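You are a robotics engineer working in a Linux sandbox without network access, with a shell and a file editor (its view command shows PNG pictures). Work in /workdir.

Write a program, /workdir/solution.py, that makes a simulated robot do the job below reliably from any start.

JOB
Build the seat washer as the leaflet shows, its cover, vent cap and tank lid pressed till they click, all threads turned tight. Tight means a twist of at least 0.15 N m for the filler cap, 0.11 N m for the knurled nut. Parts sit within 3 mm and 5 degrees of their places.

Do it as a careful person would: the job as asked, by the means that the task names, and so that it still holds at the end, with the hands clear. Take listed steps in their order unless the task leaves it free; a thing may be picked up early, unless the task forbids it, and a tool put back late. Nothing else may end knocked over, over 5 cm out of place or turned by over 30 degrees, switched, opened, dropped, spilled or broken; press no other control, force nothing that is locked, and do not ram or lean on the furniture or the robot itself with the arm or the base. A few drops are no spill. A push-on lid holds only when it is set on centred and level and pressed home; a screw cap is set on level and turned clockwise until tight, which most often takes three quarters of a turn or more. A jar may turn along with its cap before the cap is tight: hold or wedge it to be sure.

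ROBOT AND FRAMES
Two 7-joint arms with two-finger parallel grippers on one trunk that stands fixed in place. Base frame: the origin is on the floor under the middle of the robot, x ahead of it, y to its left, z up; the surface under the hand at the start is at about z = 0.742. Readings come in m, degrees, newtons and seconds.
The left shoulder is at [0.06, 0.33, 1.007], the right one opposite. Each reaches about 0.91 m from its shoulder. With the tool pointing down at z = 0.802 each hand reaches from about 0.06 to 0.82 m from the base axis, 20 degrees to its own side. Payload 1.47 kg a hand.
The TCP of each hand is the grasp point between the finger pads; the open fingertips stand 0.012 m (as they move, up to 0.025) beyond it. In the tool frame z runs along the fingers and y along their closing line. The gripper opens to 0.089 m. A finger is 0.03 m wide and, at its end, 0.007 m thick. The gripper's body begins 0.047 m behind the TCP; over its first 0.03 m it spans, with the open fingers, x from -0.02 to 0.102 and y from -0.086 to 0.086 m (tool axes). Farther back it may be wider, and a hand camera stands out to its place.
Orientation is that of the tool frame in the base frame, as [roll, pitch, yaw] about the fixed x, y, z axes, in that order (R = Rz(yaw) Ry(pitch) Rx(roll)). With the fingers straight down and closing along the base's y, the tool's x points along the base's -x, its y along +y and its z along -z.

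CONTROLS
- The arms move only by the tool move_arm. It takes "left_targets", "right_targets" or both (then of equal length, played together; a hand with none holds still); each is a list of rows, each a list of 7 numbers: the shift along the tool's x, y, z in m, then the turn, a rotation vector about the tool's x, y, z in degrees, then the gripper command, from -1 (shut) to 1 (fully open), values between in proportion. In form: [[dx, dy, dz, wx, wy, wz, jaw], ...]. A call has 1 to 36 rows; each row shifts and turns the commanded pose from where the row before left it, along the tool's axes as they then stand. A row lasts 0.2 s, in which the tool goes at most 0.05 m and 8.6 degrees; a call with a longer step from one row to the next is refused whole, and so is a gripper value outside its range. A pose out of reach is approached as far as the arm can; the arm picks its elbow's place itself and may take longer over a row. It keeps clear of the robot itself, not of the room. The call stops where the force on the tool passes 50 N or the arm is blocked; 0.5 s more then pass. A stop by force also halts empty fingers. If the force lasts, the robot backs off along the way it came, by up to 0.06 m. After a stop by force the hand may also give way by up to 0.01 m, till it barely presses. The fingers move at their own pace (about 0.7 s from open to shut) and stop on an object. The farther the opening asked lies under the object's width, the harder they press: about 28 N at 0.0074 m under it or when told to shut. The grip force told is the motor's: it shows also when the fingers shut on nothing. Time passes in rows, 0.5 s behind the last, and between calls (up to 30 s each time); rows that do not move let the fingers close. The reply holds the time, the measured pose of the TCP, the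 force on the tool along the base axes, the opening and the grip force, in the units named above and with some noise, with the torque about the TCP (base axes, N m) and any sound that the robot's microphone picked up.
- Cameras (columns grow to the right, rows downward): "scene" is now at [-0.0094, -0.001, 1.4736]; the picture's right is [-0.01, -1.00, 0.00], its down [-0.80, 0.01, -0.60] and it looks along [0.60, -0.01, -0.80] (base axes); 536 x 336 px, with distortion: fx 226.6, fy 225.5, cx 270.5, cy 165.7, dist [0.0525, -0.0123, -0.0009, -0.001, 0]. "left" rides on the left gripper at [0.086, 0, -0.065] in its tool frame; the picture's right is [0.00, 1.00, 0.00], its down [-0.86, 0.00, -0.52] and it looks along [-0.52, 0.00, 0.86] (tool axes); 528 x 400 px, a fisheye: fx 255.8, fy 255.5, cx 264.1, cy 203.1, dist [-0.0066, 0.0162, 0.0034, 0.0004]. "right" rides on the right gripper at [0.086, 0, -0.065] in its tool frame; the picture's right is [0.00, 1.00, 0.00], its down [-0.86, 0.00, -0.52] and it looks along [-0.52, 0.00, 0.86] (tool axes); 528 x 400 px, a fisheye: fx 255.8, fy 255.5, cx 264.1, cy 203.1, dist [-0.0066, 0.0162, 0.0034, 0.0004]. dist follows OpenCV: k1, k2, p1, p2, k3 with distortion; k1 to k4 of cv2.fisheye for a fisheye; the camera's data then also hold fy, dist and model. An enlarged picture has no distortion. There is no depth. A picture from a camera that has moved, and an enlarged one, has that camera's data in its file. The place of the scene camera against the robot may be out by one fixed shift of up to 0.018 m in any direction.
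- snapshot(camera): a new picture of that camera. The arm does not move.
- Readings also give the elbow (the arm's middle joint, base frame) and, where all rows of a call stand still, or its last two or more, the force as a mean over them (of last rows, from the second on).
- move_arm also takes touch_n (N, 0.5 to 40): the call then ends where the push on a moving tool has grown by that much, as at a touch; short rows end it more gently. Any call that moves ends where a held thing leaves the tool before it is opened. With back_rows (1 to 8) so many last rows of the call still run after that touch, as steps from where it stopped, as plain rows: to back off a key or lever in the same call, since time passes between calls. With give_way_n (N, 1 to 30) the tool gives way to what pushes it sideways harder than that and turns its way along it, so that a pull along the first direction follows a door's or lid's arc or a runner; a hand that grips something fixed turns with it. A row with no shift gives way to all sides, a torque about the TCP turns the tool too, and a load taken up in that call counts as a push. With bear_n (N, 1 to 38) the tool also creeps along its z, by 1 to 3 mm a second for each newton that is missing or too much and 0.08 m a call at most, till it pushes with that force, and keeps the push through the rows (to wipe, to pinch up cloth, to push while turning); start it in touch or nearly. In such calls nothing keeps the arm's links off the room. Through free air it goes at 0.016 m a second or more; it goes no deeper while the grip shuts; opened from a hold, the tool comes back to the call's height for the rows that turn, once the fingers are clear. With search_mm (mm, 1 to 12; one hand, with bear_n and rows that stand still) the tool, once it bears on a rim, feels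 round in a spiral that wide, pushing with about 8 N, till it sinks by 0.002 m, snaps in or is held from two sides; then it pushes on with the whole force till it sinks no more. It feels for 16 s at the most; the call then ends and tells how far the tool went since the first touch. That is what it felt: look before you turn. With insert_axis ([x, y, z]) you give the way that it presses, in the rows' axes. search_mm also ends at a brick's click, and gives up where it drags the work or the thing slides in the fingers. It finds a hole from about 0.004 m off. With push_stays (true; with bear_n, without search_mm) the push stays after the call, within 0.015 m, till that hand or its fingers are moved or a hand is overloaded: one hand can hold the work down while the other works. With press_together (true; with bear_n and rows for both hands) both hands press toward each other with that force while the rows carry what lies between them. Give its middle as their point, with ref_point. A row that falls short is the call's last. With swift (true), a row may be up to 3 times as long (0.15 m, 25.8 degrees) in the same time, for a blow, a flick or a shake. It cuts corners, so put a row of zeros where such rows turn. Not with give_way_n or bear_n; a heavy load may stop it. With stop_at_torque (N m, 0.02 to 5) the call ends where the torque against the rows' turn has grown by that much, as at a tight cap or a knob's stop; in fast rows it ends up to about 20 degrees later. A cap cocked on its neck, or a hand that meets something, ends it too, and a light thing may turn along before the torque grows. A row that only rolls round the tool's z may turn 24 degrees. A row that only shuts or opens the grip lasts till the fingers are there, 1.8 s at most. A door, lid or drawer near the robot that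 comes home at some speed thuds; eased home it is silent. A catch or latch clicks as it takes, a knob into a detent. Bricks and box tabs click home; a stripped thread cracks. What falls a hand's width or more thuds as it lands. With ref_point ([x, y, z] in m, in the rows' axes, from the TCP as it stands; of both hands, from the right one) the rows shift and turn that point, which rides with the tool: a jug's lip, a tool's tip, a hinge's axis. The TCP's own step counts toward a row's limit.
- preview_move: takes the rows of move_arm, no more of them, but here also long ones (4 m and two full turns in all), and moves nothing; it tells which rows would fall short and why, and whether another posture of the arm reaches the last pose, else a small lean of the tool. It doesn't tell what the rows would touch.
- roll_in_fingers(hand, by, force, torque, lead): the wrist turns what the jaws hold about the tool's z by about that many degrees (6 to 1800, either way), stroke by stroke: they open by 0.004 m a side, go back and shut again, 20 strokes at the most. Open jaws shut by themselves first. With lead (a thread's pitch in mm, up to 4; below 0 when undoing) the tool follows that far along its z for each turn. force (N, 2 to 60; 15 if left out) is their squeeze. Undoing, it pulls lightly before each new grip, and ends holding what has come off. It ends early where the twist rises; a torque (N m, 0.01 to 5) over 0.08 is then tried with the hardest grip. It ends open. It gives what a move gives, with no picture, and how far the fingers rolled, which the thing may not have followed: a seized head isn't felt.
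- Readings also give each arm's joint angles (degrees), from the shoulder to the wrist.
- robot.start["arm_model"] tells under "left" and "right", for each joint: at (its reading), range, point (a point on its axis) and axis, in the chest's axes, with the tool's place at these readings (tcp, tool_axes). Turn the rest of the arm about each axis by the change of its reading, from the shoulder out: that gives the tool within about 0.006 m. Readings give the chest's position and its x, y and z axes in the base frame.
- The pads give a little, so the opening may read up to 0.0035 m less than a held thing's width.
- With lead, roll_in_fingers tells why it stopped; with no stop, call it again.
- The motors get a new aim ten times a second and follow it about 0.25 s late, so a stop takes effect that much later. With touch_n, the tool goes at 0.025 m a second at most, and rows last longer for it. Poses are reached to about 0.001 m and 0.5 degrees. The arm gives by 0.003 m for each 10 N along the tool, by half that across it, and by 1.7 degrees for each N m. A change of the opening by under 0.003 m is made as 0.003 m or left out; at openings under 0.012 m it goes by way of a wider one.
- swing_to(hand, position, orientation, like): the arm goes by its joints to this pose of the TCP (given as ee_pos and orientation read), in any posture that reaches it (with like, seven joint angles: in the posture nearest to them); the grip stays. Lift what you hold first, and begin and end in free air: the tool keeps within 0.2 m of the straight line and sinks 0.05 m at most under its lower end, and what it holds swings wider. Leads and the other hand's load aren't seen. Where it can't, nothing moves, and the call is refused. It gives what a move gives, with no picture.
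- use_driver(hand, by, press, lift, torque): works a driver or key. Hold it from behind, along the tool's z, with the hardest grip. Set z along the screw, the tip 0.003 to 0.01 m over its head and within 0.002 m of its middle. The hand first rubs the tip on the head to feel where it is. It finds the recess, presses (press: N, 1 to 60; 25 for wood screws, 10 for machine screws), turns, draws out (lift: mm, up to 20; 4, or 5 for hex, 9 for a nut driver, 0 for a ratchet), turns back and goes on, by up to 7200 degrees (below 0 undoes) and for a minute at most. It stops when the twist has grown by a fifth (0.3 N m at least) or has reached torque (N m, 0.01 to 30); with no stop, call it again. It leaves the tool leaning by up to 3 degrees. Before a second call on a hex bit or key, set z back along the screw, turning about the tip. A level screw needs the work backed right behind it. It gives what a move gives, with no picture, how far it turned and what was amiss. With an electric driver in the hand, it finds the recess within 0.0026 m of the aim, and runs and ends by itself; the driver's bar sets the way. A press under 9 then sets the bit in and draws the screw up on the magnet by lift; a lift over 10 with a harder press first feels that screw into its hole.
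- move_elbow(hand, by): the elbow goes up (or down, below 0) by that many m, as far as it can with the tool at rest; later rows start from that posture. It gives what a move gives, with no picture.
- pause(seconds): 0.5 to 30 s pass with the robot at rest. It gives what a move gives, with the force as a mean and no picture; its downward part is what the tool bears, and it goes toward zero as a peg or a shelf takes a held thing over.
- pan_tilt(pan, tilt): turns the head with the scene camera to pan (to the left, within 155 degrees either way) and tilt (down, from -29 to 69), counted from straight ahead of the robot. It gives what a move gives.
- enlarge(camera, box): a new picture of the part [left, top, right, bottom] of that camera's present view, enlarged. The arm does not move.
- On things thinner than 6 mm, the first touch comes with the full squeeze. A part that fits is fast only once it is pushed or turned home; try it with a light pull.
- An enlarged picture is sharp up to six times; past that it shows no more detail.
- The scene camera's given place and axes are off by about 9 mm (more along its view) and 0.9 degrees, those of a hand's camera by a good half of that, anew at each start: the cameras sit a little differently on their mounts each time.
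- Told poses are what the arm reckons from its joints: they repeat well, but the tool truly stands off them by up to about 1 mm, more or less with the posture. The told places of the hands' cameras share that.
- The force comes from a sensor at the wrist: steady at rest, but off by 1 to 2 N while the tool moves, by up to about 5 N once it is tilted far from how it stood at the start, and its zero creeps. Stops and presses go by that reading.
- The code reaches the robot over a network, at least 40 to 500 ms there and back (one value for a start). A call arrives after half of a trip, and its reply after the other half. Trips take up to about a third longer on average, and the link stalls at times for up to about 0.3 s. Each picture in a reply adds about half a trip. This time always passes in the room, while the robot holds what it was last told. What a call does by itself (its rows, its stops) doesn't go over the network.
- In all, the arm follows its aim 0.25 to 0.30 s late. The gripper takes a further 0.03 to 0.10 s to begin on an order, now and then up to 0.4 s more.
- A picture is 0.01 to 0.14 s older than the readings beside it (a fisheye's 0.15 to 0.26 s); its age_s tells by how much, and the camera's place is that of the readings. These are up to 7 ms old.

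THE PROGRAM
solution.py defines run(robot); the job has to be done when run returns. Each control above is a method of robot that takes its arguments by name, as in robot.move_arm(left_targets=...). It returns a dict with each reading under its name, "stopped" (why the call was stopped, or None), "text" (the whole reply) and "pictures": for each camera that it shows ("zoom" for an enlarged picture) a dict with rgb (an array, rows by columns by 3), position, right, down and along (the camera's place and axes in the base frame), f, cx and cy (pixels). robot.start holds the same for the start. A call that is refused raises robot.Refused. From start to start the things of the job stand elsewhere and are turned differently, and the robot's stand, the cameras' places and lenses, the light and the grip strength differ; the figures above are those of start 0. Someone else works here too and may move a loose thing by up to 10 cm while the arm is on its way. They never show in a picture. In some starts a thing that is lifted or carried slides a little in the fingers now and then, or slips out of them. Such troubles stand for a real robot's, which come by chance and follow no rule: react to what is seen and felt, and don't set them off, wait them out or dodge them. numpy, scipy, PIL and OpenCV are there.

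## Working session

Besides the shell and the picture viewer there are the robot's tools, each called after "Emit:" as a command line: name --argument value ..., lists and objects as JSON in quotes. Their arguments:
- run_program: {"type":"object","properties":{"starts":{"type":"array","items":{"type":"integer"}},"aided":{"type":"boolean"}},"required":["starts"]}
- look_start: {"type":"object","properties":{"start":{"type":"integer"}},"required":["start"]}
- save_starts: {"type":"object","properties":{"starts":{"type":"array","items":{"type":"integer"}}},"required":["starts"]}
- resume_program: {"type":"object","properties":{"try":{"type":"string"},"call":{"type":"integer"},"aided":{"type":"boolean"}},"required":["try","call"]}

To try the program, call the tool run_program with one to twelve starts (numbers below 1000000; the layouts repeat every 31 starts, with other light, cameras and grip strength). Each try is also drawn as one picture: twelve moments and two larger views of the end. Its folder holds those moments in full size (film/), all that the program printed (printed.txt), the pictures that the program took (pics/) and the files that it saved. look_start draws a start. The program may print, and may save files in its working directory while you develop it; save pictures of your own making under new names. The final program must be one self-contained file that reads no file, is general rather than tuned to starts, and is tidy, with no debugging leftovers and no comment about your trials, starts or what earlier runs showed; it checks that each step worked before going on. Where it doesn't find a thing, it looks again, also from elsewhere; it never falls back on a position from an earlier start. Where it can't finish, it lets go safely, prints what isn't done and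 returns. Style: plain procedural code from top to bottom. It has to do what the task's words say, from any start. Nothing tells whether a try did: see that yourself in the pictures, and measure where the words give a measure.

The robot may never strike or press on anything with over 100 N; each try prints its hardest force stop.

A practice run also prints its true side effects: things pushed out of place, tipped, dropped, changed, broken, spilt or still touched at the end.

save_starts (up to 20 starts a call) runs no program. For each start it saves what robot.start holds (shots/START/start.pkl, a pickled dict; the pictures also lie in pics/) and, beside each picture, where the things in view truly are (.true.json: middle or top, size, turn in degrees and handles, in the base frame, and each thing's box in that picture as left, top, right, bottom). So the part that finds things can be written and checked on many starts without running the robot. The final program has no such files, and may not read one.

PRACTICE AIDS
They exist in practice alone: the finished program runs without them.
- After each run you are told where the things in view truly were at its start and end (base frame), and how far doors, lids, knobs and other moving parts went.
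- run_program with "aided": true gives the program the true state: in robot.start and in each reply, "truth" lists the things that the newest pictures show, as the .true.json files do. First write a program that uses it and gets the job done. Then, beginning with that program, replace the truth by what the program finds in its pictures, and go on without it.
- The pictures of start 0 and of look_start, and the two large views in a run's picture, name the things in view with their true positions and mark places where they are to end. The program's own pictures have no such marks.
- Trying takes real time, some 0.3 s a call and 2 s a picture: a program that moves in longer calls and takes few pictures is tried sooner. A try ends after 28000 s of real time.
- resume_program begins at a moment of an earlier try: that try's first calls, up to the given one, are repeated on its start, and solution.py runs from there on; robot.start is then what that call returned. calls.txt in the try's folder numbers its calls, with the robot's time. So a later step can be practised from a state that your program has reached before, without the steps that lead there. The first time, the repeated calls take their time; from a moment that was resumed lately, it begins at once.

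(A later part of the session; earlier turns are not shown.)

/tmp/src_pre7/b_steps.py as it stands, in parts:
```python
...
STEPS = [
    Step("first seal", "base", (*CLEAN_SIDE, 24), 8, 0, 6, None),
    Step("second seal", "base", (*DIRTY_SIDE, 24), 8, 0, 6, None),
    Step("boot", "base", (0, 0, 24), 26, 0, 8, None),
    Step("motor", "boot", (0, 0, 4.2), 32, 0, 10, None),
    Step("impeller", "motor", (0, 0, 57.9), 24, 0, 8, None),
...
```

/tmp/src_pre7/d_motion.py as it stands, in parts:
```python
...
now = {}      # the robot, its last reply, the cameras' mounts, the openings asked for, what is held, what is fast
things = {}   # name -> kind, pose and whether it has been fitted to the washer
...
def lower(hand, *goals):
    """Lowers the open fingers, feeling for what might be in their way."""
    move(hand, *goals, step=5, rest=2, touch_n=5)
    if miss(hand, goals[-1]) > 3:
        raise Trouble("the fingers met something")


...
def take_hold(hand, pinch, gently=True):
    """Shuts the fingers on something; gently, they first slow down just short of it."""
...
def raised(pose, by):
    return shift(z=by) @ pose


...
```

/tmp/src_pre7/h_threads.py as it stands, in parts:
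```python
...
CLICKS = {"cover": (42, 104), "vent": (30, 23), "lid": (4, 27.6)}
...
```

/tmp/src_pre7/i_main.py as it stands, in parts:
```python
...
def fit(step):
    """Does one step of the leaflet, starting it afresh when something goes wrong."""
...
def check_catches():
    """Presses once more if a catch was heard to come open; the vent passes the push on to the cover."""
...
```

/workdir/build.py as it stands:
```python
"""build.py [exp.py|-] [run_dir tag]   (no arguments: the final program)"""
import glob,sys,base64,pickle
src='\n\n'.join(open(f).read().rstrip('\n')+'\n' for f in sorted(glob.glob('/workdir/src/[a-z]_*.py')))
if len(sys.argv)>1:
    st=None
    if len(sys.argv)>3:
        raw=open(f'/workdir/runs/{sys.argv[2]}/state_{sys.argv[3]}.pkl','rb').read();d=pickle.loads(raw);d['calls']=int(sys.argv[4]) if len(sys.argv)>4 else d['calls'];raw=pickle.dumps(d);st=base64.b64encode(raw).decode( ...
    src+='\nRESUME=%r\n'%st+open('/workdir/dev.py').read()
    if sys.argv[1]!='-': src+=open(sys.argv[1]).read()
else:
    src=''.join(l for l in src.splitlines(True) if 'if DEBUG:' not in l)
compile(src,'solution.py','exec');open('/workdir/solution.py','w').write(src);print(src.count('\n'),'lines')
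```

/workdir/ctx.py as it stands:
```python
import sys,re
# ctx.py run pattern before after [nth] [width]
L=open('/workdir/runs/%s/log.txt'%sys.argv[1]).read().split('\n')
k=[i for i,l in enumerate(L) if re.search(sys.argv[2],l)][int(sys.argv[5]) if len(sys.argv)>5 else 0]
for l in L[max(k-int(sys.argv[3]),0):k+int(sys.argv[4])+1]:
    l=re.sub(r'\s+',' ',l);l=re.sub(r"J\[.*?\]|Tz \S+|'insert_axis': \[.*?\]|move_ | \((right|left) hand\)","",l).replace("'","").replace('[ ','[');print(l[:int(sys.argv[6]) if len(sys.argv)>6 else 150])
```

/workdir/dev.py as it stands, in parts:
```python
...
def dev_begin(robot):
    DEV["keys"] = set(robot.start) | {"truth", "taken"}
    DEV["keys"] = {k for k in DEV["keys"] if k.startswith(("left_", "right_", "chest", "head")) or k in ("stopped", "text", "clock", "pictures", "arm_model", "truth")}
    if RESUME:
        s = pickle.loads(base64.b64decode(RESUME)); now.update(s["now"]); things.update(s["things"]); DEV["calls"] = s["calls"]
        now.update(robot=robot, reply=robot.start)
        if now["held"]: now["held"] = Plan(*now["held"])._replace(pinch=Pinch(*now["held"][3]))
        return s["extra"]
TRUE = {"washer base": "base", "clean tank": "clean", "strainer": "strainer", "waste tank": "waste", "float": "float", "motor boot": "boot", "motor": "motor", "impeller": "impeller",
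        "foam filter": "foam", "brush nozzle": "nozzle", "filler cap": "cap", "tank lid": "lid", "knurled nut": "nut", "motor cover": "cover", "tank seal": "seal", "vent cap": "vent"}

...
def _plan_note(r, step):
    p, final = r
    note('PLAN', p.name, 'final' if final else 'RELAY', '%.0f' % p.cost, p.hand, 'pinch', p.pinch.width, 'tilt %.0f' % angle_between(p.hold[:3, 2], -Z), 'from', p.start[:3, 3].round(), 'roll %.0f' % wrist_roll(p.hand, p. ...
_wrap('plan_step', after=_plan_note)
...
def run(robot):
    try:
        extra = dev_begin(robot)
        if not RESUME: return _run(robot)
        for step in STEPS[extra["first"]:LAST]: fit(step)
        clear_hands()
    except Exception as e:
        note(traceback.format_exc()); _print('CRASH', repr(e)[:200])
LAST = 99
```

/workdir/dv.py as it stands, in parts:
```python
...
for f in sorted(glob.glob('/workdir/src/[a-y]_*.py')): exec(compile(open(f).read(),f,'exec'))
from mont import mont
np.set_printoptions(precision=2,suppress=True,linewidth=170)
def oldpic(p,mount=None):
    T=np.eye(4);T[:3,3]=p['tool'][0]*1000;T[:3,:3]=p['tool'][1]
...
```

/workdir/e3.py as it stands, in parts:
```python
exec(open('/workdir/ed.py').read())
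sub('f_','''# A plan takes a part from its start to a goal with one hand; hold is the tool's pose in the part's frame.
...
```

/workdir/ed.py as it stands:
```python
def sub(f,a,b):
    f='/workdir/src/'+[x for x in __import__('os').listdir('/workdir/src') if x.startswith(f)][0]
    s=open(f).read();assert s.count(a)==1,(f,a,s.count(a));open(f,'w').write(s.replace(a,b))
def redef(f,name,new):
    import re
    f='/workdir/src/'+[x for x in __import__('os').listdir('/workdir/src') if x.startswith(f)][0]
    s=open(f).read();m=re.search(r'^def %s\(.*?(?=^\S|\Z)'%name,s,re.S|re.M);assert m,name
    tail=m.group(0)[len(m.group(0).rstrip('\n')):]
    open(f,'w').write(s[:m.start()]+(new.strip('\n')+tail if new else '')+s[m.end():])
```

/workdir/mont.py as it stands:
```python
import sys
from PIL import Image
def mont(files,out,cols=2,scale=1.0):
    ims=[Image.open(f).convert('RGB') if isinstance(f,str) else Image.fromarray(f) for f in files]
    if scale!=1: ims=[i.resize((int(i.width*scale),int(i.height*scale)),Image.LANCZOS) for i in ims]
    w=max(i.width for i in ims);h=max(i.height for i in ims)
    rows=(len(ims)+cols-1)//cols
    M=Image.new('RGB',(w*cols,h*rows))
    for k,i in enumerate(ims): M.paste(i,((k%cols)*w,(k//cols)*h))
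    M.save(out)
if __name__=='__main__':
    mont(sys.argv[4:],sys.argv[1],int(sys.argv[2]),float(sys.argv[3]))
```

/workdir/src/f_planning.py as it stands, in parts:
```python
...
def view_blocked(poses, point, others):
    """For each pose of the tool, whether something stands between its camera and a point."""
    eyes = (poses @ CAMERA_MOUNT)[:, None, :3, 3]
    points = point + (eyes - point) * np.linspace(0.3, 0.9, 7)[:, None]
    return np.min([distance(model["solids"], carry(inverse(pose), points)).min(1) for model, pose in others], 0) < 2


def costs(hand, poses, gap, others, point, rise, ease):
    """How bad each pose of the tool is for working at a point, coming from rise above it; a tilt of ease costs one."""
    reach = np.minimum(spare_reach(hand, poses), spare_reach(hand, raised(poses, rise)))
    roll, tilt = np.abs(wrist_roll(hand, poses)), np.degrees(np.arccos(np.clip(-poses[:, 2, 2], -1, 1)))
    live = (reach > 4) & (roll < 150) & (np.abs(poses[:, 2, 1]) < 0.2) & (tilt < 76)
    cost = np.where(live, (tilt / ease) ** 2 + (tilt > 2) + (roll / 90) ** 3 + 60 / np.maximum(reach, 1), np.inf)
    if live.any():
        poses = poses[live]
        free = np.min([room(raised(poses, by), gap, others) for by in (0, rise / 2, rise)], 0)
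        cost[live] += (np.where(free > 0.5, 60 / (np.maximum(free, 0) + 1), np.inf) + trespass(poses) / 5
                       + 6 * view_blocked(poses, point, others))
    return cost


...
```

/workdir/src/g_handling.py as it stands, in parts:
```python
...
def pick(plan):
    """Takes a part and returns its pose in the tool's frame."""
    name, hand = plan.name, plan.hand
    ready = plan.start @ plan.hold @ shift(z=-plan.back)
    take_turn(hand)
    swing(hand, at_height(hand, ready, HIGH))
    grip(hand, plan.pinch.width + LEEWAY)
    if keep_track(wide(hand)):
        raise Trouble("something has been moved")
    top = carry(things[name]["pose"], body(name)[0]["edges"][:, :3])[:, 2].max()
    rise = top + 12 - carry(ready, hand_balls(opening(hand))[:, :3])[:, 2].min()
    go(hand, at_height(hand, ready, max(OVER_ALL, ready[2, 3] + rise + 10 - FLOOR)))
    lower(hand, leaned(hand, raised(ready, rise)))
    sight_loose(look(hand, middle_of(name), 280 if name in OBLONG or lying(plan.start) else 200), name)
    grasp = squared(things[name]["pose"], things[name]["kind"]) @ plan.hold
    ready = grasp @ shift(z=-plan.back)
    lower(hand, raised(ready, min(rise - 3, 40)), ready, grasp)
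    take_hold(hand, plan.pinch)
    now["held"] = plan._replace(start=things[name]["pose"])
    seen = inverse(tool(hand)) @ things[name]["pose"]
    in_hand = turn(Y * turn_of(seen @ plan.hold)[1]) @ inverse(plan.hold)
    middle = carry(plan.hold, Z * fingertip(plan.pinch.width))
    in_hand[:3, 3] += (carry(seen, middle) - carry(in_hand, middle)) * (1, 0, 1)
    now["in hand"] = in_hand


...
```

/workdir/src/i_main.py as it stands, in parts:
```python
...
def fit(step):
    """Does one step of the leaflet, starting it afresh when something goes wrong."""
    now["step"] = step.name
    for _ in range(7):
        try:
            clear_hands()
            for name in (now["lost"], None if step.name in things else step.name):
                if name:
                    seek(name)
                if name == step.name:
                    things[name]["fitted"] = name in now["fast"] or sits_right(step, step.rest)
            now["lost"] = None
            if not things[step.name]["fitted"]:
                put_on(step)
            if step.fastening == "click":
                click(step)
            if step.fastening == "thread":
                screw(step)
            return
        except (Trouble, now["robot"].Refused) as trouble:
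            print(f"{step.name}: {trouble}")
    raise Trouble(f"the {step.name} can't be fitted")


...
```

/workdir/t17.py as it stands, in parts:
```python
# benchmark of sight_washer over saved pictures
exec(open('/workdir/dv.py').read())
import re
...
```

```bash
cd /workdir; export OMP_NUM_THREADS=1; cat > e4.py <<'EOF'
exec(open('/workdir/ed.py').read())
sub('f_','''                       + 6 * view_blocked(poses, point, others))
''','''                       + 6 * view_blocked(poses, point, others) + 8 * failures(poses))
''')
sub('f_','''def costs(hand,''','''def failures(poses):
    """For each pose of the tool, how many grasps much like it have failed in this step."""
    return sum(np.abs((poses - failed) * (25, 25, 25, 1)).max((1, 2)) < 10 for failed in now["failed"])


def costs(hand,''')
sub('g_','''    lower(hand, raised(ready, min(rise - 3, 40)), ready, grasp)
    take_hold(hand, plan.pinch)
''','''    try:
        lower(hand, raised(ready, min(rise - 3, 40)), ready, grasp)
        take_hold(hand, plan.pinch)
    except Trouble:
        now["failed"].append(grasp)
        raise
''')
sub('i_','''    now["step"] = step.name
''','''    now.update(step=step.name, failed=[])
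''')
EOF
python3 e4.py
python3 - <<'EOF'
s=open('/workdir/dev.py').read()
s=s.replace('''        now.update(robot=robot, reply=robot.start)
''','''        now.update(robot=robot, reply=robot.start)
        if not isinstance(now["fast"], set):
            now["fast"] = {st.name for st in STEPS if st.fastening and things.get(st.name, {}).get("fitted")}
            now.update(catches=len(now["fast"] & set(CLICKS)), step=None, failed=[])
''')
s=s.replace('''        for step in STEPS[extra["first"]:LAST]: fit(step)
''','''        for step in STEPS[extra["first"]:LAST]: fit(step)
        if LAST == 99: check_catches()
''')
s=s.replace("'pinch', p.pinch.width,","'pinch', p.pinch.width, 'back', p.back,")
open('/workdir/dev.py','w').write(s)
s=open('/workdir/dv.py').read()
s=s.replace("from mont import mont\n","from mont import mont\nnow['failed']=[]\n",1)
open('/workdir/dv.py','w').write(s)
EOF
cat t8.py; cat bs.sh; ls /tmp/found_* | wc -l
```

```text
exec(open('dv.py').read())
R=sorted(os.path.basename(f) for f in glob.glob('runs/03[456]*')+glob.glob('runs/026*') if f[-8:]!='_start37')
if sys.argv[1] in '01': R=R[int(sys.argv[1])::2]
else: R=sys.argv[1:]
_search=search
def search(P,k,*a):
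    m,pose=_search(P,k,*a);M[k]=min(M.get(k,1),m);return m,pose
def find_fallen(name,*a): out.append('LEFT:%s %.2f'%(name,M[kind_of(name)]))
for s in R:
    P,T=surveypics(s);t0=time.time()
    P=[develop(dict(p,rgb=p['rgb'][:436])) for p in P];it=iter(P+P)
    overview=lambda *a:next(it)
    things.clear();out=[];M={};survey()
    for n,th in things.items():
            k=th['kind'];pose=th['pose']
            c=[t for t in T if TRUE[t['name']]==k]
            e=''
            if c:
                t=min(c,key=lambda t:np.linalg.norm(np.array(t['centre'])*1000-middle_of(n)));d=np.linalg.norm(np.array(t['centre'][:2])*1000-middle_of(n)[:2])
                if d>6:e+=' D%.0f'%d
                if k in('base','clean','waste','lid','nozzle'):
                    a=wrap(bearing(pose[:3,0])-t['yaw']) if k=='base' else wrap(2*(bearing(pose[:3,0])-t['yaw']))/2
                    if abs(a)>3.5:e+=' A%.0f'%a
                if k=='cover' and t['tilt']>45 and abs(wrap(bearing(pose[:3,2])-t['yaw']))>4:e+=' ax%.0f/%.0f'%(bearing(pose[:3,2]),t['yaw'])
            if e or M[k]<.43:out.append('%s:%.2f%s'%(k[:5],M[k],e))
    t1=time.time();mv=[bool(keep_track(p)) for p in P[2:4]]
    print(s,'%.0fs'%(t1-t0),len(things),' '.join(out),'MOVED' if any(mv) else '',flush=True)
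    pickle.dump((things,now['area']),open('/tmp/found_%s.pkl'%s,'wb'))
sort -n /tmp/b0.txt /tmp/b1.txt > /tmp/b.txt; echo OK $(grep -c OK /tmp/b.txt) of $(wc -l < /tmp/b.txt); awk '$6=="BAD" || $7<0.6 || $3>"rank1"' /tmp/b.txt
41
```

```bash
cd /workdir; export OMP_NUM_THREADS=1; python3 build.py -; cp -r src src_038; (nohup python3 t8.py 0 > /tmp/s0.txt 2>&1 &); (nohup python3 t8.py 1 > /tmp/s1.txt 2>&1 &); sleep 100; cat /tmp/s0.txt /tmp/s1.txt
```

```text
2000 lines
026_start0 27s 18  
026_start10 25s 18  
026_start2 28s 18  
026_start1 26s 18 cap:0.36 
026_start11 25s 18  
026_start3 26s 18  
```

Emit:
run_program --starts '[41,42,43,44,45,46,65,67,70,93,94,97]' --aided true

```text
start 41: the program ran to its end; ended at 1569 s after 693 calls; force stops 0; side effects: none; picture: runs/038_start41/film.png
truly, at the start (base frame, m): washer base middle [0.579, -0.074, 0.766], turned -89.0 degrees; tank seal middle [0.512, 0.181, 0.746], turned -40.0 degrees; tank seal middle [0.58, 0.214, 0.746], turned 66.0 degrees; clean tank middle [0.694, 0.227, 0.799], turned 59.0 degrees; strainer middle [0.519, 0.113, 0.753], turned -164.0 degrees; waste tank middle [0.703, -0.366, 0.79], turned 95.0 degrees; float middle [0.438, -0.23, 0.751], turned -24.0 degrees; motor boot middle [0.434, 0.179, 0.76], turned -20.0 degrees; motor middle [0.702, -0.021, 0.782], turned -161.0 degrees; impeller middle [0.426, 0.047, 0.748], turned -17.0 degrees; foam filter middle [0.711, -0.274, 0.751], turned 90.0 degrees; brush nozzle middle [0.435, -0.295, 0.786], turned -34.0 degrees; filler cap middle [0.634, 0.113, 0.754], turned -147.0 degrees; tank lid middle [0.546, -0.368, 0.756], turned -90.0 degrees; knurled nut middle [0.369, -0.21, 0.748], turned 8.0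 degrees; motor cover middle [0.426, -0.095, 0.794], turned -94.0 degrees
truly, at the end (base frame, m): washer base middle [0.579, -0.074, 0.766], turned -89.0 degrees; tank seal middle [0.578, 0.02, 0.77], turned -22.0 degrees; tank seal middle [0.58, -0.169, 0.77], turned 54.0 degrees; clean tank middle [0.578, 0.02, 0.832], turned 91.0 degrees; strainer middle [0.578, 0.02, 0.885], turned 167.0 degrees; waste tank middle [0.58, -0.168, 0.823], turned 91.0 degrees; float middle [0.58, -0.168, 0.85], turned 23.0 degrees; motor boot middle [0.58, -0.074, 0.784], turned -90.0 degrees; motor middle [0.58, -0.074, 0.811], turned 126.0 degrees; impeller middle [0.58, -0.075, 0.834], turned 1.0 degrees; foam filter middle [0.58, -0.074, 0.871], turned 72.0 degrees; brush nozzle middle [0.527, -0.074, 0.81], turned 91.0 degrees; filler cap middle [0.578, 0.02, 0.889], turned -129.0 degrees; tank lid middle [0.58, -0.168, 0.88], turned -89.0 degrees; knurled nut middle [0.58, -0.074, 0.846], turned 65.0 degrees; motor cover middle [0.579, -0.074, 0.818], turned -94.0 degrees
first seal: it slipped out of the fingers
foam: it slipped out of the fingers
foam: it slipped out of the fingers
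foam: it slipped out of the fingers
foam: it slipped out of the fingers
The seat washer is built.

start 42: the program ran to its end; ended at 1124 s after 538 calls; force stops 0; side effects: none; picture: runs/038_start42/film.png
truly, at the start (base frame, m): washer base middle [0.648, 0.03, 0.766], turned -89.0 degrees; tank seal middle [0.768, 0.115, 0.746], turned -62.0 degrees; tank seal middle [0.441, 0.251, 0.746], turned 180.0 degrees; clean tank middle [0.732, 0.243, 0.799], turned -97.0 degrees; strainer middle [0.67, 0.331, 0.753], turned 131.0 degrees; waste tank middle [0.739, -0.266, 0.79], turned -37.0 degrees; float middle [0.436, -0.076, 0.751], turned -70.0 degrees; motor boot middle [0.603, 0.246, 0.76], turned -111.0 degrees; motor middle [0.431, 0.304, 0.782], turned -105.0 degrees; impeller middle [0.522, 0.085, 0.748], turned 130.0 degrees; foam filter middle [0.517, -0.214, 0.751], turned -99.0 degrees; brush nozzle middle [0.439, -0.138, 0.786], turned -140.0 degrees; filler cap middle [0.52, 0.163, 0.754], turned -160.0 degrees; tank lid middle [0.561, -0.326, 0.756], turned 101.0 degrees; knurled nut middle [0.514, -0.066, 0.748], turned -167.0 degrees; motor cover middle [0.424, 0.14, 0.771], turned -108.0 degrees
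truly, at the end (base frame, m): washer base middle [0.648, 0.03, 0.766], turned -89.0 degrees; tank seal middle [0.648, 0.124, 0.77], turned 60.0 degrees; tank seal middle [0.649, -0.064, 0.77], turned 150.0 degrees; clean tank middle [0.647, 0.124, 0.832], turned -89.0 degrees; strainer middle [0.647, 0.124, 0.885], turned 177.0 degrees; waste tank middle [0.649, -0.063, 0.823], turned -90.0 degrees; float middle [0.649, -0.063, 0.85], turned -56.0 degrees; motor boot middle [0.649, 0.03, 0.784], turned -116.0 degrees; motor middle [0.649, 0.029, 0.811], turned -13.0 degrees; impeller middle [0.649, 0.03, 0.834], turned -153.0 degrees; foam filter middle [0.648, 0.03, 0.871], turned -52.0 degrees; brush nozzle middle [0.596, 0.03, 0.81], turned 92.0 degrees; filler cap middle [0.647, 0.124, 0.889], turned 146.0 degrees; tank lid middle [0.649, -0.063, 0.878], turned 90.0 degrees; knurled nut middle [0.649, 0.029, 0.846], turned -128.0 degrees; motor cover middle [0.648, 0.03, 0.818], turned 151.0 degrees
The seat washer is built.

start 43: the program ran to its end; ended at 1154 s after 551 calls; force stops 0; side effects: none; picture: runs/038_start43/film.png
truly, at the start (base frame, m): washer base middle [0.667, -0.067, 0.766], turned 107.0 degrees; tank seal middle [0.436, 0.074, 0.746], turned -25.0 degrees; tank seal middle [0.606, 0.291, 0.746], turned -109.0 degrees; clean tank middle [0.709, 0.274, 0.799], turned 129.0 degrees; strainer middle [0.576, 0.148, 0.753], turned 42.0 degrees; waste tank middle [0.71, -0.32, 0.79], turned -90.0 degrees; float middle [0.804, -0.366, 0.751], turned 42.0 degrees; motor boot middle [0.544, 0.242, 0.76], turned 64.0 degrees; motor middle [0.457, 0.255, 0.782], turned 5.0 degrees; impeller middle [0.464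, 0.139, 0.748], turned -98.0 degrees; foam filter middle [0.515, -0.194, 0.751], turned -91.0 degrees; brush nozzle middle [0.431, -0.213, 0.786], turned 88.0 degrees; filler cap middle [0.725, 0.171, 0.754], turned -9.0 degrees; tank lid middle [0.554, -0.323, 0.756], turned 101.0 degrees; knurled nut middle [0.754, -0.256, 0.748], turned 112.0 degrees; motor cover middle [0.508, -0.036, 0.771], turned -85.0 degrees
truly, at the end (base frame, m): washer base middle [0.667, -0.067, 0.766], turned 107.0 degrees; tank seal middle [0.64, 0.023, 0.77], turned 48.0 degrees; tank seal middle [0.695, -0.157, 0.77], turned 84.0 degrees; clean tank middle [0.695, -0.157, 0.832], turned -72.0 degrees; strainer middle [0.695, -0.157, 0.885], turned 14.0 degrees; waste tank middle [0.639, 0.023, 0.823], turned -73.0 degrees; float middle [0.639, 0.023, 0.85], turned -174.0 degrees; motor boot middle [0.668, -0.067, 0.784], turned 32.0 degrees; motor middle [0.668, -0.067, 0.811], turned 82.0 degrees; impeller middle [0.668, -0.067, 0.834], turned -50.0 degrees; foam filter middle [0.667, -0.067, 0.871], turned -105.0 degrees; brush nozzle middle [0.717, -0.051, 0.81], turned 107.0 degrees; filler cap middle [0.695, -0.157, 0.889], turned -48.0 degrees; tank lid middle [0.639, 0.023, 0.878], turned 107.0 degrees; knurled nut middle [0.668, -0.067, 0.846], turned 16.0 degrees; motor cover middle [0.667, -0.067, 0.818], turned -88.0 degrees
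The seat washer is built.

start 44: the program ran to its end; ended at 1231 s after 533 calls; force stops 0; side effects: none; picture: runs/038_start44/film.png
truly, at the start (base frame, m): washer base middle [0.695, -0.09, 0.766], turned -90.0 degrees; tank seal middle [0.602, 0.094, 0.746], turned -88.0 degrees; clean tank middle [0.683, 0.143, 0.799], turned 84.0 degrees; strainer middle [0.781, 0.083, 0.753], turned -144.0 degrees; waste tank middle [0.7, -0.379, 0.79], turned 2.0 degrees; float middle [0.657, -0.278, 0.751], turned -162.0 degrees; motor boot middle [0.533, 0.014, 0.76], turned -131.0 degrees; motor middle [0.49, -0.089, 0.782], turned 127.0 degrees; impeller middle [0.498, 0.089, 0.748], turned -88.0 degrees; foam filter middle [0.583, -0.316, 0.751], turned -98.0 degrees; brush nozzle middle [0.775, -0.343, 0.786], turned -114.0 degrees; filler cap middle [0.519, 0.18, 0.754], turned 22.0 degrees; tank lid middle [0.592, -0.41, 0.756], turned -55.0 degrees; knurled nut middle [0.812, -0.059, 0.748], turned 99.0 degrees; motor cover middle [0.573, -0.198, 0.771], turned 98.0 degrees; vent cap middle [0.48, -0.275, 0.753], turned 48.0 degrees
truly, at the end (base frame, m): washer base middle [0.695, -0.09, 0.766], turned -90.0 degrees; tank seal middle [0.695, -0.184, 0.77], turned -118.0 degrees; clean tank middle [0.696, 0.004, 0.832], turned 91.0 degrees; strainer middle [0.696, 0.005, 0.885], turned -113.0 degrees; waste tank middle [0.696, -0.183, 0.823], turned -90.0 degrees; float middle [0.697, -0.183, 0.85], turned -13.0 degrees; motor boot middle [0.695, -0.09, 0.784], turned 131.0 degrees; motor middle [0.696, -0.09, 0.811], turned 149.0 degrees; impeller middle [0.695, -0.089, 0.834], turned -80.0 degrees; foam filter middle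 [0.696, -0.09, 0.871], turned -22.0 degrees; brush nozzle middle [0.644, -0.09, 0.81], turned -90.0 degrees; filler cap middle [0.696, 0.004, 0.889], turned -167.0 degrees; tank lid middle [0.696, -0.183, 0.878], turned -90.0 degrees; knurled nut middle [0.696, -0.09, 0.846], turned 128.0 degrees; motor cover middle [0.695, -0.09, 0.818], turned -150.0 degrees; vent cap middle [0.695, -0.09, 0.874], turned 62.0 degrees
The seat washer is built.

start 45: the program ran to its end; ended at 1055 s after 532 calls; force stops 0; side effects: none; picture: runs/038_start45/film.png
truly, at the start (base frame, m): washer base middle [0.633, 0.058, 0.766], turned -90.0 degrees; tank seal middle [0.403, 0.344, 0.746], turned 32.0 degrees; tank seal middle [0.628, 0.326, 0.746], turned 140.0 degrees; clean tank middle [0.722, 0.325, 0.799], turned -63.0 degrees; strainer middle [0.501, 0.185, 0.753], turned 142.0 degrees; waste tank middle [0.784, -0.257, 0.79], turned 175.0 degrees; float middle [0.665, -0.199, 0.751], turned -99.0 degrees; motor boot middle [0.553, 0.32, 0.76], turned -171.0 degrees; motor middle [0.464, 0.258, 0.782], turned -80.0 degrees; impeller middle [0.513, 0.034, 0.748], turned 172.0 degrees; foam filter middle [0.756, -0.027, 0.751], turned -170.0 degrees; brush nozzle middle [0.695, -0.135, 0.791], turned 0.0 degrees; filler cap middle [0.574, 0.238, 0.754], turned 65.0 degrees; tank lid middle [0.56, -0.216, 0.756], turned -78.0 degrees; knurled nut middle [0.578, -0.132, 0.748], turned 125.0 degrees; motor cover middle [0.423, 0.067, 0.771], turned 101.0 degrees
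truly, at the end (base frame, m): washer base middle [0.633, 0.058, 0.766], turned -90.0 degrees; tank seal middle [0.633, -0.036, 0.77], turned 1.0 degrees; tank seal middle [0.633, 0.152, 0.77], turned 52.0 degrees; clean tank middle [0.633, 0.152, 0.832], turned -90.0 degrees; strainer middle [0.634, 0.152, 0.885], turned 99.0 degrees; waste tank middle [0.632, -0.037, 0.823], turned -90.0 degrees; float middle [0.632, -0.036, 0.85], turned -114.0 degrees; motor boot middle [0.633, 0.058, 0.784], turned 94.0 degrees; motor middle [0.634, 0.057, 0.811], turned -85.0 degrees; impeller middle [0.634, 0.058, 0.834], turned 156.0 degrees; brush nozzle middle [0.581, 0.058, 0.81], turned -91.0 degrees; filler cap middle [0.633, 0.152, 0.889], turned 145.0 degrees; tank lid middle [0.632, -0.037, 0.878], turned -90.0 degrees; knurled nut middle [0.634, 0.057, 0.846], turned 163.0 degrees; motor cover middle [0.633, 0.058, 0.818], turned 75.0 degrees; vent cap middle [0.633, 0.058, 0.874], turned -12.0 degrees
boot: it isn't where it was
The seat washer is built.

start 46: the program ran to its end; ended at 1341 s after 630 calls; force stops 0; side effects: none; picture: runs/038_start46/film.png
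truly, at the start (base frame, m): washer base middle [0.62, 0.082, 0.766], turned -91.0 degrees; tank seal middle [0.381, 0.168, 0.746], turned -31.0 degrees; tank seal middle [0.591, 0.268, 0.746], turned -23.0 degrees; clean tank middle [0.571, 0.38, 0.799], turned 96.0 degrees; strainer middle [0.398, 0.098, 0.753], turned -34.0 degrees; waste tank middle [0.66, -0.22, 0.79], turned -90.0 degrees; float middle [0.477, -0.079, 0.751], turned 54.0 degrees; motor boot middle [0.426, 0.257, 0.76], turned -114.0 degrees; motor middle [0.697, 0.255, 0.782], turned 99.0 degrees; impeller middle [0.477, 0.107, 0.748], turned 111.0 degrees; foam filter middle [0.405, -0.11, 0.751], turned -43.0 degrees; brush nozzle middle [0.703, -0.148, 0.786], turned -64.0 degrees; filler cap middle [0.415, 0.329, 0.754], turned -67.0 degrees; tank lid middle [0.534, -0.184, 0.756], turned 58.0 degrees; knurled nut middle [0.451, 0.191, 0.748], turned -66.0 degrees; motor cover middle [0.47, 0.007, 0.771], turned 150.0 degrees
truly, at the end (base frame, m): washer base middle [0.621, 0.082, 0.766], turned -91.0 degrees; tank seal middle [0.622, 0.176, 0.77], turned -31.0 degrees; tank seal middle [0.62, -0.013, 0.77], turned 7.0 degrees; clean tank middle [0.621, 0.176, 0.832], turned 90.0 degrees; strainer middle [0.621, 0.176, 0.885], turned -19.0 degrees; waste tank middle [0.62, -0.012, 0.823], turned -91.0 degrees; float middle [0.621, -0.011, 0.85], turned 67.0 degrees; motor boot middle [0.621, 0.082, 0.784], turned -89.0 degrees; motor middle [0.621, 0.081, 0.811], turned 20.0 degrees; impeller middle [0.621, 0.081, 0.834], turned 62.0 degrees; foam filter middle [0.621, 0.082, 0.871], turned 30.0 degrees; brush nozzle middle [0.701, -0.142, 0.758], turned -68.0 degrees; filler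 cap middle [0.621, 0.176, 0.889], turned -91.0 degrees; tank lid middle [0.621, -0.011, 0.88], turned 89.0 degrees; knurled nut middle [0.621, 0.081, 0.846], turned -80.0 degrees; motor cover middle [0.621, 0.082, 0.818], turned 75.0 degrees
vent: it isn't where it was
nozzle: it slipped out of the fingers
nozzle: no hand can get at it
nozzle: no hand can get at it
nozzle: no hand can get at it
nozzle: no hand can get at it
nozzle: no hand can get at it
nozzle: no hand can get at it
Giving up: the nozzle can't be fitted.
Not done: nozzle, the last check

start 65: the program ran to its end; ended at 1229 s after 593 calls; force stops 0; side effects: none; picture: runs/038_start65/film.png
truly, at the start (base frame, m): washer base middle [0.722, -0.151, 0.766], turned -95.0 degrees; tank seal middle [0.642, 0.133, 0.746], turned -84.0 degrees; tank seal middle [0.81, 0.12, 0.746], turned 17.0 degrees; clean tank middle [0.724, 0.127, 0.799], turned -84.0 degrees; strainer middle [0.584, -0.131, 0.753], turned 23.0 degrees; waste tank middle [0.8, -0.377, 0.79], turned -72.0 degrees; float middle [0.45, -0.314, 0.751], turned -61.0 degrees; motor boot middle [0.508, 0.085, 0.76], turned 18.0 degrees; motor middle [0.487, 0.001, 0.782], turned -47.0 degrees; impeller middle [0.492, -0.19, 0.748], turned 69.0 degrees; foam filter middle [0.542, -0.274, 0.751], turned -167.0 degrees; brush nozzle middle [0.548, -0.377, 0.786], turned -134.0 degrees; filler cap middle [0.788, 0.047, 0.754], turned -26.0 degrees; tank lid middle [0.634, -0.375, 0.756], turned -165.0 degrees; knurled nut middle [0.698, 0.028, 0.748], turned 121.0 degrees; motor cover middle [0.489, -0.098, 0.771], turned 166.0 degrees
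truly, at the end (base frame, m): washer base middle [0.723, -0.151, 0.766], turned -95.0 degrees; tank seal middle [0.714, -0.244, 0.77], turned -87.0 degrees; tank seal middle [0.732, -0.057, 0.77], turned 32.0 degrees; clean tank middle [0.732, -0.057, 0.832], turned 86.0 degrees; strainer middle [0.731, -0.057, 0.885], turned -12.0 degrees; waste tank middle [0.715, -0.244, 0.823], turned -95.0 degrees; motor boot middle [0.723, -0.151, 0.784], turned -126.0 degrees; motor middle [0.723, -0.151, 0.811], turned 9.0 degrees; brush nozzle middle [0.671, -0.146, 0.81], turned -95.0 degrees; filler cap middle [0.732, -0.057, 0.889], turned -25.0 degrees; tank lid middle [0.715, -0.244, 0.878], turned 85.0 degrees; knurled nut middle [0.723, -0.151, 0.846], turned 47.0 degrees; motor cover middle [0.723, -0.151, 0.818], turned -95.0 degrees; vent cap middle [0.723, -0.151, 0.874], turned -156.0 degrees; dip tube middle [0.55, -0.55, 0.814], turned -90.0 degrees; trigger head middle [0.637, -0.55, 0.783], turned 0.0 degrees
first seal: it isn't where it was
The seat washer is built.

start 67: the program ran to its end; ended at 1147 s after 555 calls; force stops 0; side effects: none; picture: runs/038_start67/film.png
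truly, at the start (base frame, m): washer base middle [0.688, -0.182, 0.766], turned -4.0 degrees; tank seal middle [0.549, 0.045, 0.746], turned 57.0 degrees; tank seal middle [0.665, 0.199, 0.746], turned 1.0 degrees; clean tank middle [0.618, 0.049, 0.799], turned -4.0 degrees; strainer middle [0.695, 0.012, 0.753], turned -21.0 degrees; waste tank middle [0.809, -0.367, 0.79], turned -177.0 degrees; float middle [0.48, -0.353, 0.751], turned -175.0 degrees; motor boot middle [0.518, 0.121, 0.76], turned 157.0 degrees; motor middle [0.495, 0.007, 0.782], turned -174.0 degrees; impeller middle [0.488, -0.061, 0.748], turned -146.0 degrees; foam filter middle [0.486, -0.142, 0.751], turned -69.0 degrees; brush nozzle middle [0.75, -0.04, 0.786], turned 83.0 degrees; filler cap middle [0.759, 0.098, 0.754], turned -156.0 degrees; tank lid middle [0.664, -0.385, 0.756], turned 11.0 degrees; knurled nut middle [0.754, 0.16, 0.748], turned -29.0 degrees; motor cover middle [0.536, -0.412, 0.771], turned -7.0 degrees
truly, at the end (base frame, m): washer base middle [0.688, -0.182, 0.766], turned -4.0 degrees; tank seal middle [0.783, -0.188, 0.77], turned 28.0 degrees; tank seal middle [0.595, -0.177, 0.77], turned 13.0 degrees; clean tank middle [0.595, -0.177, 0.832], turned -3.0 degrees; waste tank middle [0.783, -0.189, 0.823], turned 176.0 degrees; motor boot middle [0.689, -0.183, 0.784], turned 139.0 degrees; motor middle [0.689, -0.183, 0.811], turned -146.0 degrees; impeller middle [0.689, -0.183, 0.834], turned -131.0 degrees; foam filter middle [0.689, -0.182, 0.871], turned -157.0 degrees; brush nozzle middle [0.686, -0.234, 0.81], turned 177.0 degrees; filler cap middle [0.595, -0.177, 0.889], turned 174.0 degrees; tank lid middle [0.783, -0.189, 0.88], turned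 -3.0 degrees; motor cover middle [0.688, -0.182, 0.818], turned -169.0 degrees; vent cap middle [0.688, -0.182, 0.874], turned 153.0 degrees; dip tube middle [0.55, -0.5, 0.814], turned -90.0 degrees; trigger head middle [0.638, -0.5, 0.783], turned 0.0 degrees
foam: it isn't where it was
The seat washer is built.

start 70: the program ran to its end; ended at 1248 s after 567 calls; force stops 0; side effects: none; picture: runs/038_start70/film.png
truly, at the start (base frame, m): washer base middle [0.612, -0.136, 0.766], turned -88.0 degrees; tank seal middle [0.434, -0.034, 0.746], turned 165.0 degrees; tank seal middle [0.424, 0.171, 0.746], turned -108.0 degrees; clean tank middle [0.669, 0.136, 0.799], turned 91.0 degrees; strainer middle [0.444, 0.054, 0.753], turned -62.0 degrees; waste tank middle [0.711, -0.4, 0.79], turned 79.0 degrees; float middle [0.725, -0.156, 0.751], turned 115.0 degrees; motor boot middle [0.494, -0.213, 0.76], turned -100.0 degrees; motor middle [0.49, 0.133, 0.782], turned 23.0 degrees; impeller middle [0.496, -0.131, 0.748], turned -95.0 degrees; foam filter middle [0.413, -0.245, 0.751], turned 15.0 degrees; brush nozzle middle [0.645, -0.335, 0.791], turned 0.0 degrees; filler cap middle [0.663, 0.044, 0.754], turned -96.0 degrees; tank lid middle [0.554, -0.416, 0.756], turned 100.0 degrees; knurled nut middle [0.464, -0.322, 0.748], turned -179.0 degrees; motor cover middle [0.365, 0.022, 0.771], turned 88.0 degrees
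truly, at the end (base frame, m): washer base middle [0.612, -0.136, 0.766], turned -88.0 degrees; tank seal middle [0.617, -0.23, 0.77], turned -138.0 degrees; tank seal middle [0.609, -0.043, 0.77], turned -151.0 degrees; clean tank middle [0.609, -0.042, 0.832], turned 93.0 degrees; strainer middle [0.609, -0.042, 0.885], turned -74.0 degrees; waste tank middle [0.58, -0.301, 0.802], turned -88.0 degrees; float middle [0.725, -0.156, 0.751], turned 115.0 degrees; motor boot middle [0.612, -0.136, 0.784], turned -107.0 degrees; motor middle [0.612, -0.136, 0.811], turned 20.0 degrees; impeller middle [0.613, -0.136, 0.834], turned -97.0 degrees; foam filter middle [0.612, -0.136, 0.871], turned 17.0 degrees; brush nozzle middle [0.646, -0.337, 0.792], turned 29.0 degrees; filler cap middle [0.609, -0.042, 0.889], turned -60.0 degrees; tank lid middle [0.554, -0.416, 0.756], turned 100.0 degrees; knurled nut middle [0.612, -0.136, 0.846], turned 168.0 degrees; motor cover middle [0.612, -0.136, 0.818], turned -163.0 degrees
waste: it slipped out of the fingers
waste: the fingers met something
waste: it isn't where it was
waste: the fingers met something
waste: the fingers met something
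waste: it isn't where it was
waste: no hand can get at it
Giving up: the waste can't be fitted.
Not done: waste, float, lid, nozzle, the last check

start 93: the program ran to its end; ended at 1339 s after 635 calls; force stops 0; side effects: none; picture: runs/038_start93/film.png
truly, at the start (base frame, m): washer base middle [0.586, -0.073, 0.766], turned -87.0 degrees; tank seal middle [0.382, -0.011, 0.746], turned -57.0 degrees; tank seal middle [0.521, 0.136, 0.746], turned -7.0 degrees; clean tank middle [0.648, 0.149, 0.799], turned 78.0 degrees; strainer middle [0.7, 0.02, 0.753], turned -45.0 degrees; waste tank middle [0.664, -0.361, 0.79], turned 71.0 degrees; float middle [0.462, -0.286, 0.751], turned -85.0 degrees; motor boot middle [0.453, 0.106, 0.76], turned 82.0 degrees; motor middle [0.463, -0.093, 0.782], turned 117.0 degrees; impeller middle [0.462, 0.031, 0.748], turned 106.0 degrees; foam filter middle [0.396, -0.238, 0.751], turned -7.0 degrees; brush nozzle middle [0.39, -0.122, 0.786], turned 82.0 degrees; filler cap middle [0.594, 0.249, 0.754], turned -25.0 degrees; tank lid middle [0.54, -0.373, 0.756], turned -117.0 degrees; knurled nut middle [0.415, 0.21, 0.748], turned 31.0 degrees; motor cover middle [0.458, -0.165, 0.794], turned -95.0 degrees
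truly, at the end (base frame, m): washer base middle [0.586, -0.073, 0.766], turned -87.0 degrees; tank seal middle [0.58, 0.02, 0.77], turned -55.0 degrees; tank seal middle [0.591, -0.167, 0.77], turned -19.0 degrees; clean tank middle [0.581, 0.021, 0.832], turned 94.0 degrees; strainer middle [0.581, 0.021, 0.885], turned 64.0 degrees; waste tank middle [0.592, -0.168, 0.823], turned 93.0 degrees; float middle [0.592, -0.167, 0.85], turned 24.0 degrees; motor boot middle [0.586, -0.073, 0.784], turned 4.0 degrees; motor middle [0.585, -0.073, 0.811], turned 139.0 degrees; impeller middle [0.585, -0.073, 0.834], turned 175.0 degrees; foam filter middle [0.586, -0.073, 0.871], turned 58.0 degrees; brush nozzle middle [0.534, -0.077, 0.81], turned -87.0 degrees; filler cap middle [0.581, 0.021, 0.889], turned 178.0 degrees; tank lid middle [0.592, -0.168, 0.878], turned -87.0 degrees; knurled nut middle [0.585, -0.073, 0.846], turned 53.0 degrees; motor cover middle [0.586, -0.073, 0.818], turned -62.0 degrees
foam: it slipped out of the fingers
cap: it slipped out of the fingers
cap: it slipped out of the fingers
The seat washer is built.

start 94: the program ran to its end; ended at 1287 s after 621 calls; force stops 0; side effects: none; picture: runs/038_start94/film.png
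truly, at the start (base frame, m): washer base middle [0.703, -0.045, 0.766], turned -93.0 degrees; tank seal middle [0.696, -0.26, 0.746], turned -46.0 degrees; tank seal middle [0.672, 0.212, 0.746], turned -150.0 degrees; clean tank middle [0.774, 0.243, 0.799], turned -34.0 degrees; strainer middle [0.492, 0.095, 0.753], turned -175.0 degrees; waste tank middle [0.794, -0.286, 0.79], turned -12.0 degrees; float middle [0.543, -0.001, 0.751], turned 13.0 degrees; motor boot middle [0.6, 0.252, 0.76], turned -29.0 degrees; motor middle [0.522, 0.21, 0.782], turned -3.0 degrees; impeller middle [0.555, 0.132, 0.748], turned 80.0 degrees; foam filter middle [0.461, -0.373, 0.751], turned 125.0 degrees; brush nozzle middle [0.642, -0.233, 0.786], turned -100.0 degrees; filler cap middle [0.742, 0.143, 0.754], turned -9.0 degrees; tank lid middle [0.655, -0.342, 0.756], turned -114.0 degrees; knurled nut middle [0.586, 0.05, 0.748], turned -87.0 degrees; motor cover middle [0.506, -0.13, 0.771], turned -51.0 degrees
truly, at the end (base frame, m): washer base middle [0.703, -0.045, 0.766], turned -93.0 degrees; tank seal middle [0.707, 0.05, 0.77], turned -40.0 degrees; tank seal middle [0.699, -0.139, 0.77], turned 179.0 degrees; clean tank middle [0.708, 0.049, 0.832], turned -92.0 degrees; strainer middle [0.708, 0.049, 0.885], turned -158.0 degrees; waste tank middle [0.699, -0.139, 0.823], turned 88.0 degrees; float middle [0.7, -0.138, 0.85], turned -104.0 degrees; motor boot middle [0.704, -0.044, 0.784], turned -115.0 degrees; motor middle [0.704, -0.044, 0.811], turned 31.0 degrees; impeller middle [0.704, -0.044, 0.834], turned 102.0 degrees; foam filter middle [0.703, -0.044, 0.871], turned -149.0 degrees; brush nozzle middle [0.651, -0.043, 0.81], turned -93.0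 degrees; filler cap middle [0.708, 0.049, 0.889], turned 10.0 degrees; tank lid middle [0.699, -0.138, 0.88], turned -92.0 degrees; knurled nut middle [0.704, -0.044, 0.846], turned -76.0 degrees; motor cover middle [0.703, -0.045, 0.818], turned -152.0 degrees
float: it slipped out of the fingers
The seat washer is built.

start 97: the program ran to its end; ended at 1128 s after 525 calls; force stops 0; side effects: none; picture: runs/038_start97/film.png
truly, at the start (base frame, m): washer base middle [0.645, -0.04, 0.766], turned -90.0 degrees; tank seal middle [0.755, 0.019, 0.746], turned 50.0 degrees; tank seal middle [0.721, 0.158, 0.746], turned -119.0 degrees; clean tank middle [0.478, 0.302, 0.799], turned -112.0 degrees; strainer middle [0.661, 0.133, 0.753], turned -41.0 degrees; waste tank middle [0.778, -0.291, 0.79], turned -111.0 degrees; float middle [0.59, -0.225, 0.751], turned 144.0 degrees; motor boot middle [0.57, 0.191, 0.76], turned -127.0 degrees; motor middle [0.541, 0.041, 0.782], turned -100.0 degrees; impeller middle [0.478, 0.038, 0.748], turned 166.0 degrees; foam filter middle [0.512, -0.076, 0.751], turned 139.0 degrees; brush nozzle middle [0.757, -0.136, 0.786], turned -107.0 degrees; filler cap middle [0.726, 0.239, 0.754], turned 103.0 degrees; tank lid middle [0.599, -0.305, 0.756], turned -107.0 degrees; knurled nut middle [0.459, 0.16, 0.748], turned -23.0 degrees; motor cover middle [0.477, -0.172, 0.771], turned -165.0 degrees
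truly, at the end (base frame, m): washer base middle [0.645, -0.04, 0.766], turned -90.0 degrees; tank seal middle [0.645, 0.054, 0.77], turned 67.0 degrees; tank seal middle [0.646, -0.134, 0.77], turned 148.0 degrees; clean tank middle [0.646, 0.054, 0.832], turned -89.0 degrees; strainer middle [0.647, 0.054, 0.885], turned 170.0 degrees; waste tank middle [0.645, -0.134, 0.823], turned -90.0 degrees; float middle [0.645, -0.133, 0.85], turned -67.0 degrees; motor boot middle [0.646, -0.039, 0.784], turned -159.0 degrees; motor middle [0.646, -0.039, 0.811], turned -21.0 degrees; impeller middle [0.646, -0.039, 0.834], turned -157.0 degrees; foam filter middle [0.646, -0.04, 0.871], turned -177.0 degrees; brush nozzle middle [0.593, -0.039, 0.81], turned -90.0 degrees; filler cap middle [0.646, 0.054, 0.889], turned 140.0 degrees; tank lid middle [0.645, -0.134, 0.878], turned -90.0 degrees; knurled nut middle [0.646, -0.039, 0.846], turned 14.0 degrees; motor cover middle [0.645, -0.04, 0.818], turned -75.0 degrees
The seat washer is built.
```

```bash
cd /workdir; cat /tmp/s0.txt /tmp/s1.txt | awk 'NF>3'; for s in 41 46 70 93 94; do echo == $s; python3 ctx.py 038_start$s "slipped out" 4 0 2>/dev/null | cut -c1-200; done
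```

```text
026_start6 26s 18 cover:0.65 ax-91/179 
026_start8 27s 18 stand:0.30 
034_start1 27s 18 cap:0.37 
034_start6 32s 18 cover:0.65 ax-91/179 
034_start8 33s 18 stand:0.31 
035_start14 29s 18 stand:0.30 
035_start36 36s 18 seal:0.39 seal:0.39 motor:0.43 
035_start40 55s 18 stand:0.40 
036_start62 57s 18 seal:0.38 seal:0.38 
036_start64 63s 18 boot:0.41 cap:0.34 
036_start68 45s 18 cover:0.59 ax-91/179 
026_start1 26s 18 cap:0.36 
026_start9 33s 18 base:0.42 
034_start2 32s 18 boot:0.40 motor:0.41 
034_start5 28s 18 cap:0.40 
034_start7 32s 18 cover:0.43 ax-155/25 
034_start9 187s 18 base:0.43 
035_start11 95s 18  MOVED
035_start39 55s 18 cap:0.38 stand:0.31 
036_start69 51s 18 clean:0.41 cover:0.47 ax-155/25 
036_start73 48s 18 base:0.43 seal:0.28 cap:0.33 seal:0.28 
== 41
 true-minus-mine first seal [0.7 1.4 -0.9] true [0.512, 0.181, 0.746] tilt 0 yaw -40.0
#36 93s L 7 {touch_n: 5} [511.3, 179.4, 770.0] F [-0.3, 0.4, 0.2]  g 39.6 0.0 
#37 96s L 5 [511.3, 179.4, 770.3] F [-0.3, 0.1, 0.5]  g 24.4 3.5 stopped in row 5: the held thing left the tool 
#38 97s L 5 [511.9, 179.5, 794.8] F [-0.7, -0.2, 1.0]  g 23.2 0.0 stopped in row 3: the held thing left the tool 
!!! first seal: it slipped out of the fingers
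== 46
#518 1034s R 10 {touch_n: 5} [699.4, -150.0, 829.8] F [0.7, -0.2, -0.9]  g 68.3 0.1  
#519 1036s R 5 [699.4, -149.9, 830.0] F [0.5, -0.1, -0.7]  g 54.0 25.3 
#520 1037s R 5 [699.0, -150.0, 860.6] F [0.1, -0.3, -1.3]  g 54.0 24.7 
#521 1039s R 12 [698.1, -149.9, 999.7] F [0.7, -0.1, -1.1]  g 45.9 0.1  stopped in row 4: the held thing left the tool 
!!! nozzle: it slipped out of the fingers
== 70
#433 859s R 5 [711.2, -399.5, 839.0] F [-0.6, -0.2, -0.4]  g 8.7 28.4 
#434 861s R 5 [710.9, -399.7, 869.0] F [-0.2, -0.9, -1.1]  g 8.7 28.4 
#435 863s R 10 [615.0, -230.0, 1001.2] F [-0.3, -0.7, -0.8]  g 8.7 27.9  
#436 866s R 24 {touch_n: 5} [615.6, -229.6, 951.9] F [-0.1, -0.6, -0.2]  g 0.0 22.0  stopped in row 11: the held thing left the tool 
!!! waste: it slipped out of the fingers
== 93
 true-minus-mine foam [0.3 -0.1 -0.6] true [0.396, -0.238, 0.751] tilt 0 yaw -7.0
#260 528s R 7 {touch_n: 5} [395.6, -237.3, 775.4] F [0.3, -0.6, -0.3]  g 58.0 0.1 
#261 531s R 5 [395.5, -237.8, 774.9] F [0.1, -0.4, -0.9]  g 35.5 10.2 
#262 532s R 4 [395.9, -237.7, 805.0] F [0.2, -0.8, -0.4]  g 35.2 0.0 stopped in row 4: the held thing left the tool 
!!! foam: it slipped out of the fingers
== 94
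#488 1020s R 8 {touch_n: 5} [543.2, -0.8, 772.5] F [-0.3, 0.0, -0.4]  g 44.0 0.0 
#489 1023s R 5 [543.3, -0.9, 772.5] F [-0.4, 0.0, -0.4]  g 30.0 16.9 
#490 1024s R 5 [542.8, -1.4, 802.4] F [0.1, 0.1, -0.9]  g 30.0 16.7 
#491 1027s R 11 [653.6, -98.4, 952.2] F [-0.1, 0.0, -0.6]  g 23.2 0.1  stopped in row 8: the held thing left the tool {heard: thud}
!!! float: it slipped out of the fingers
```

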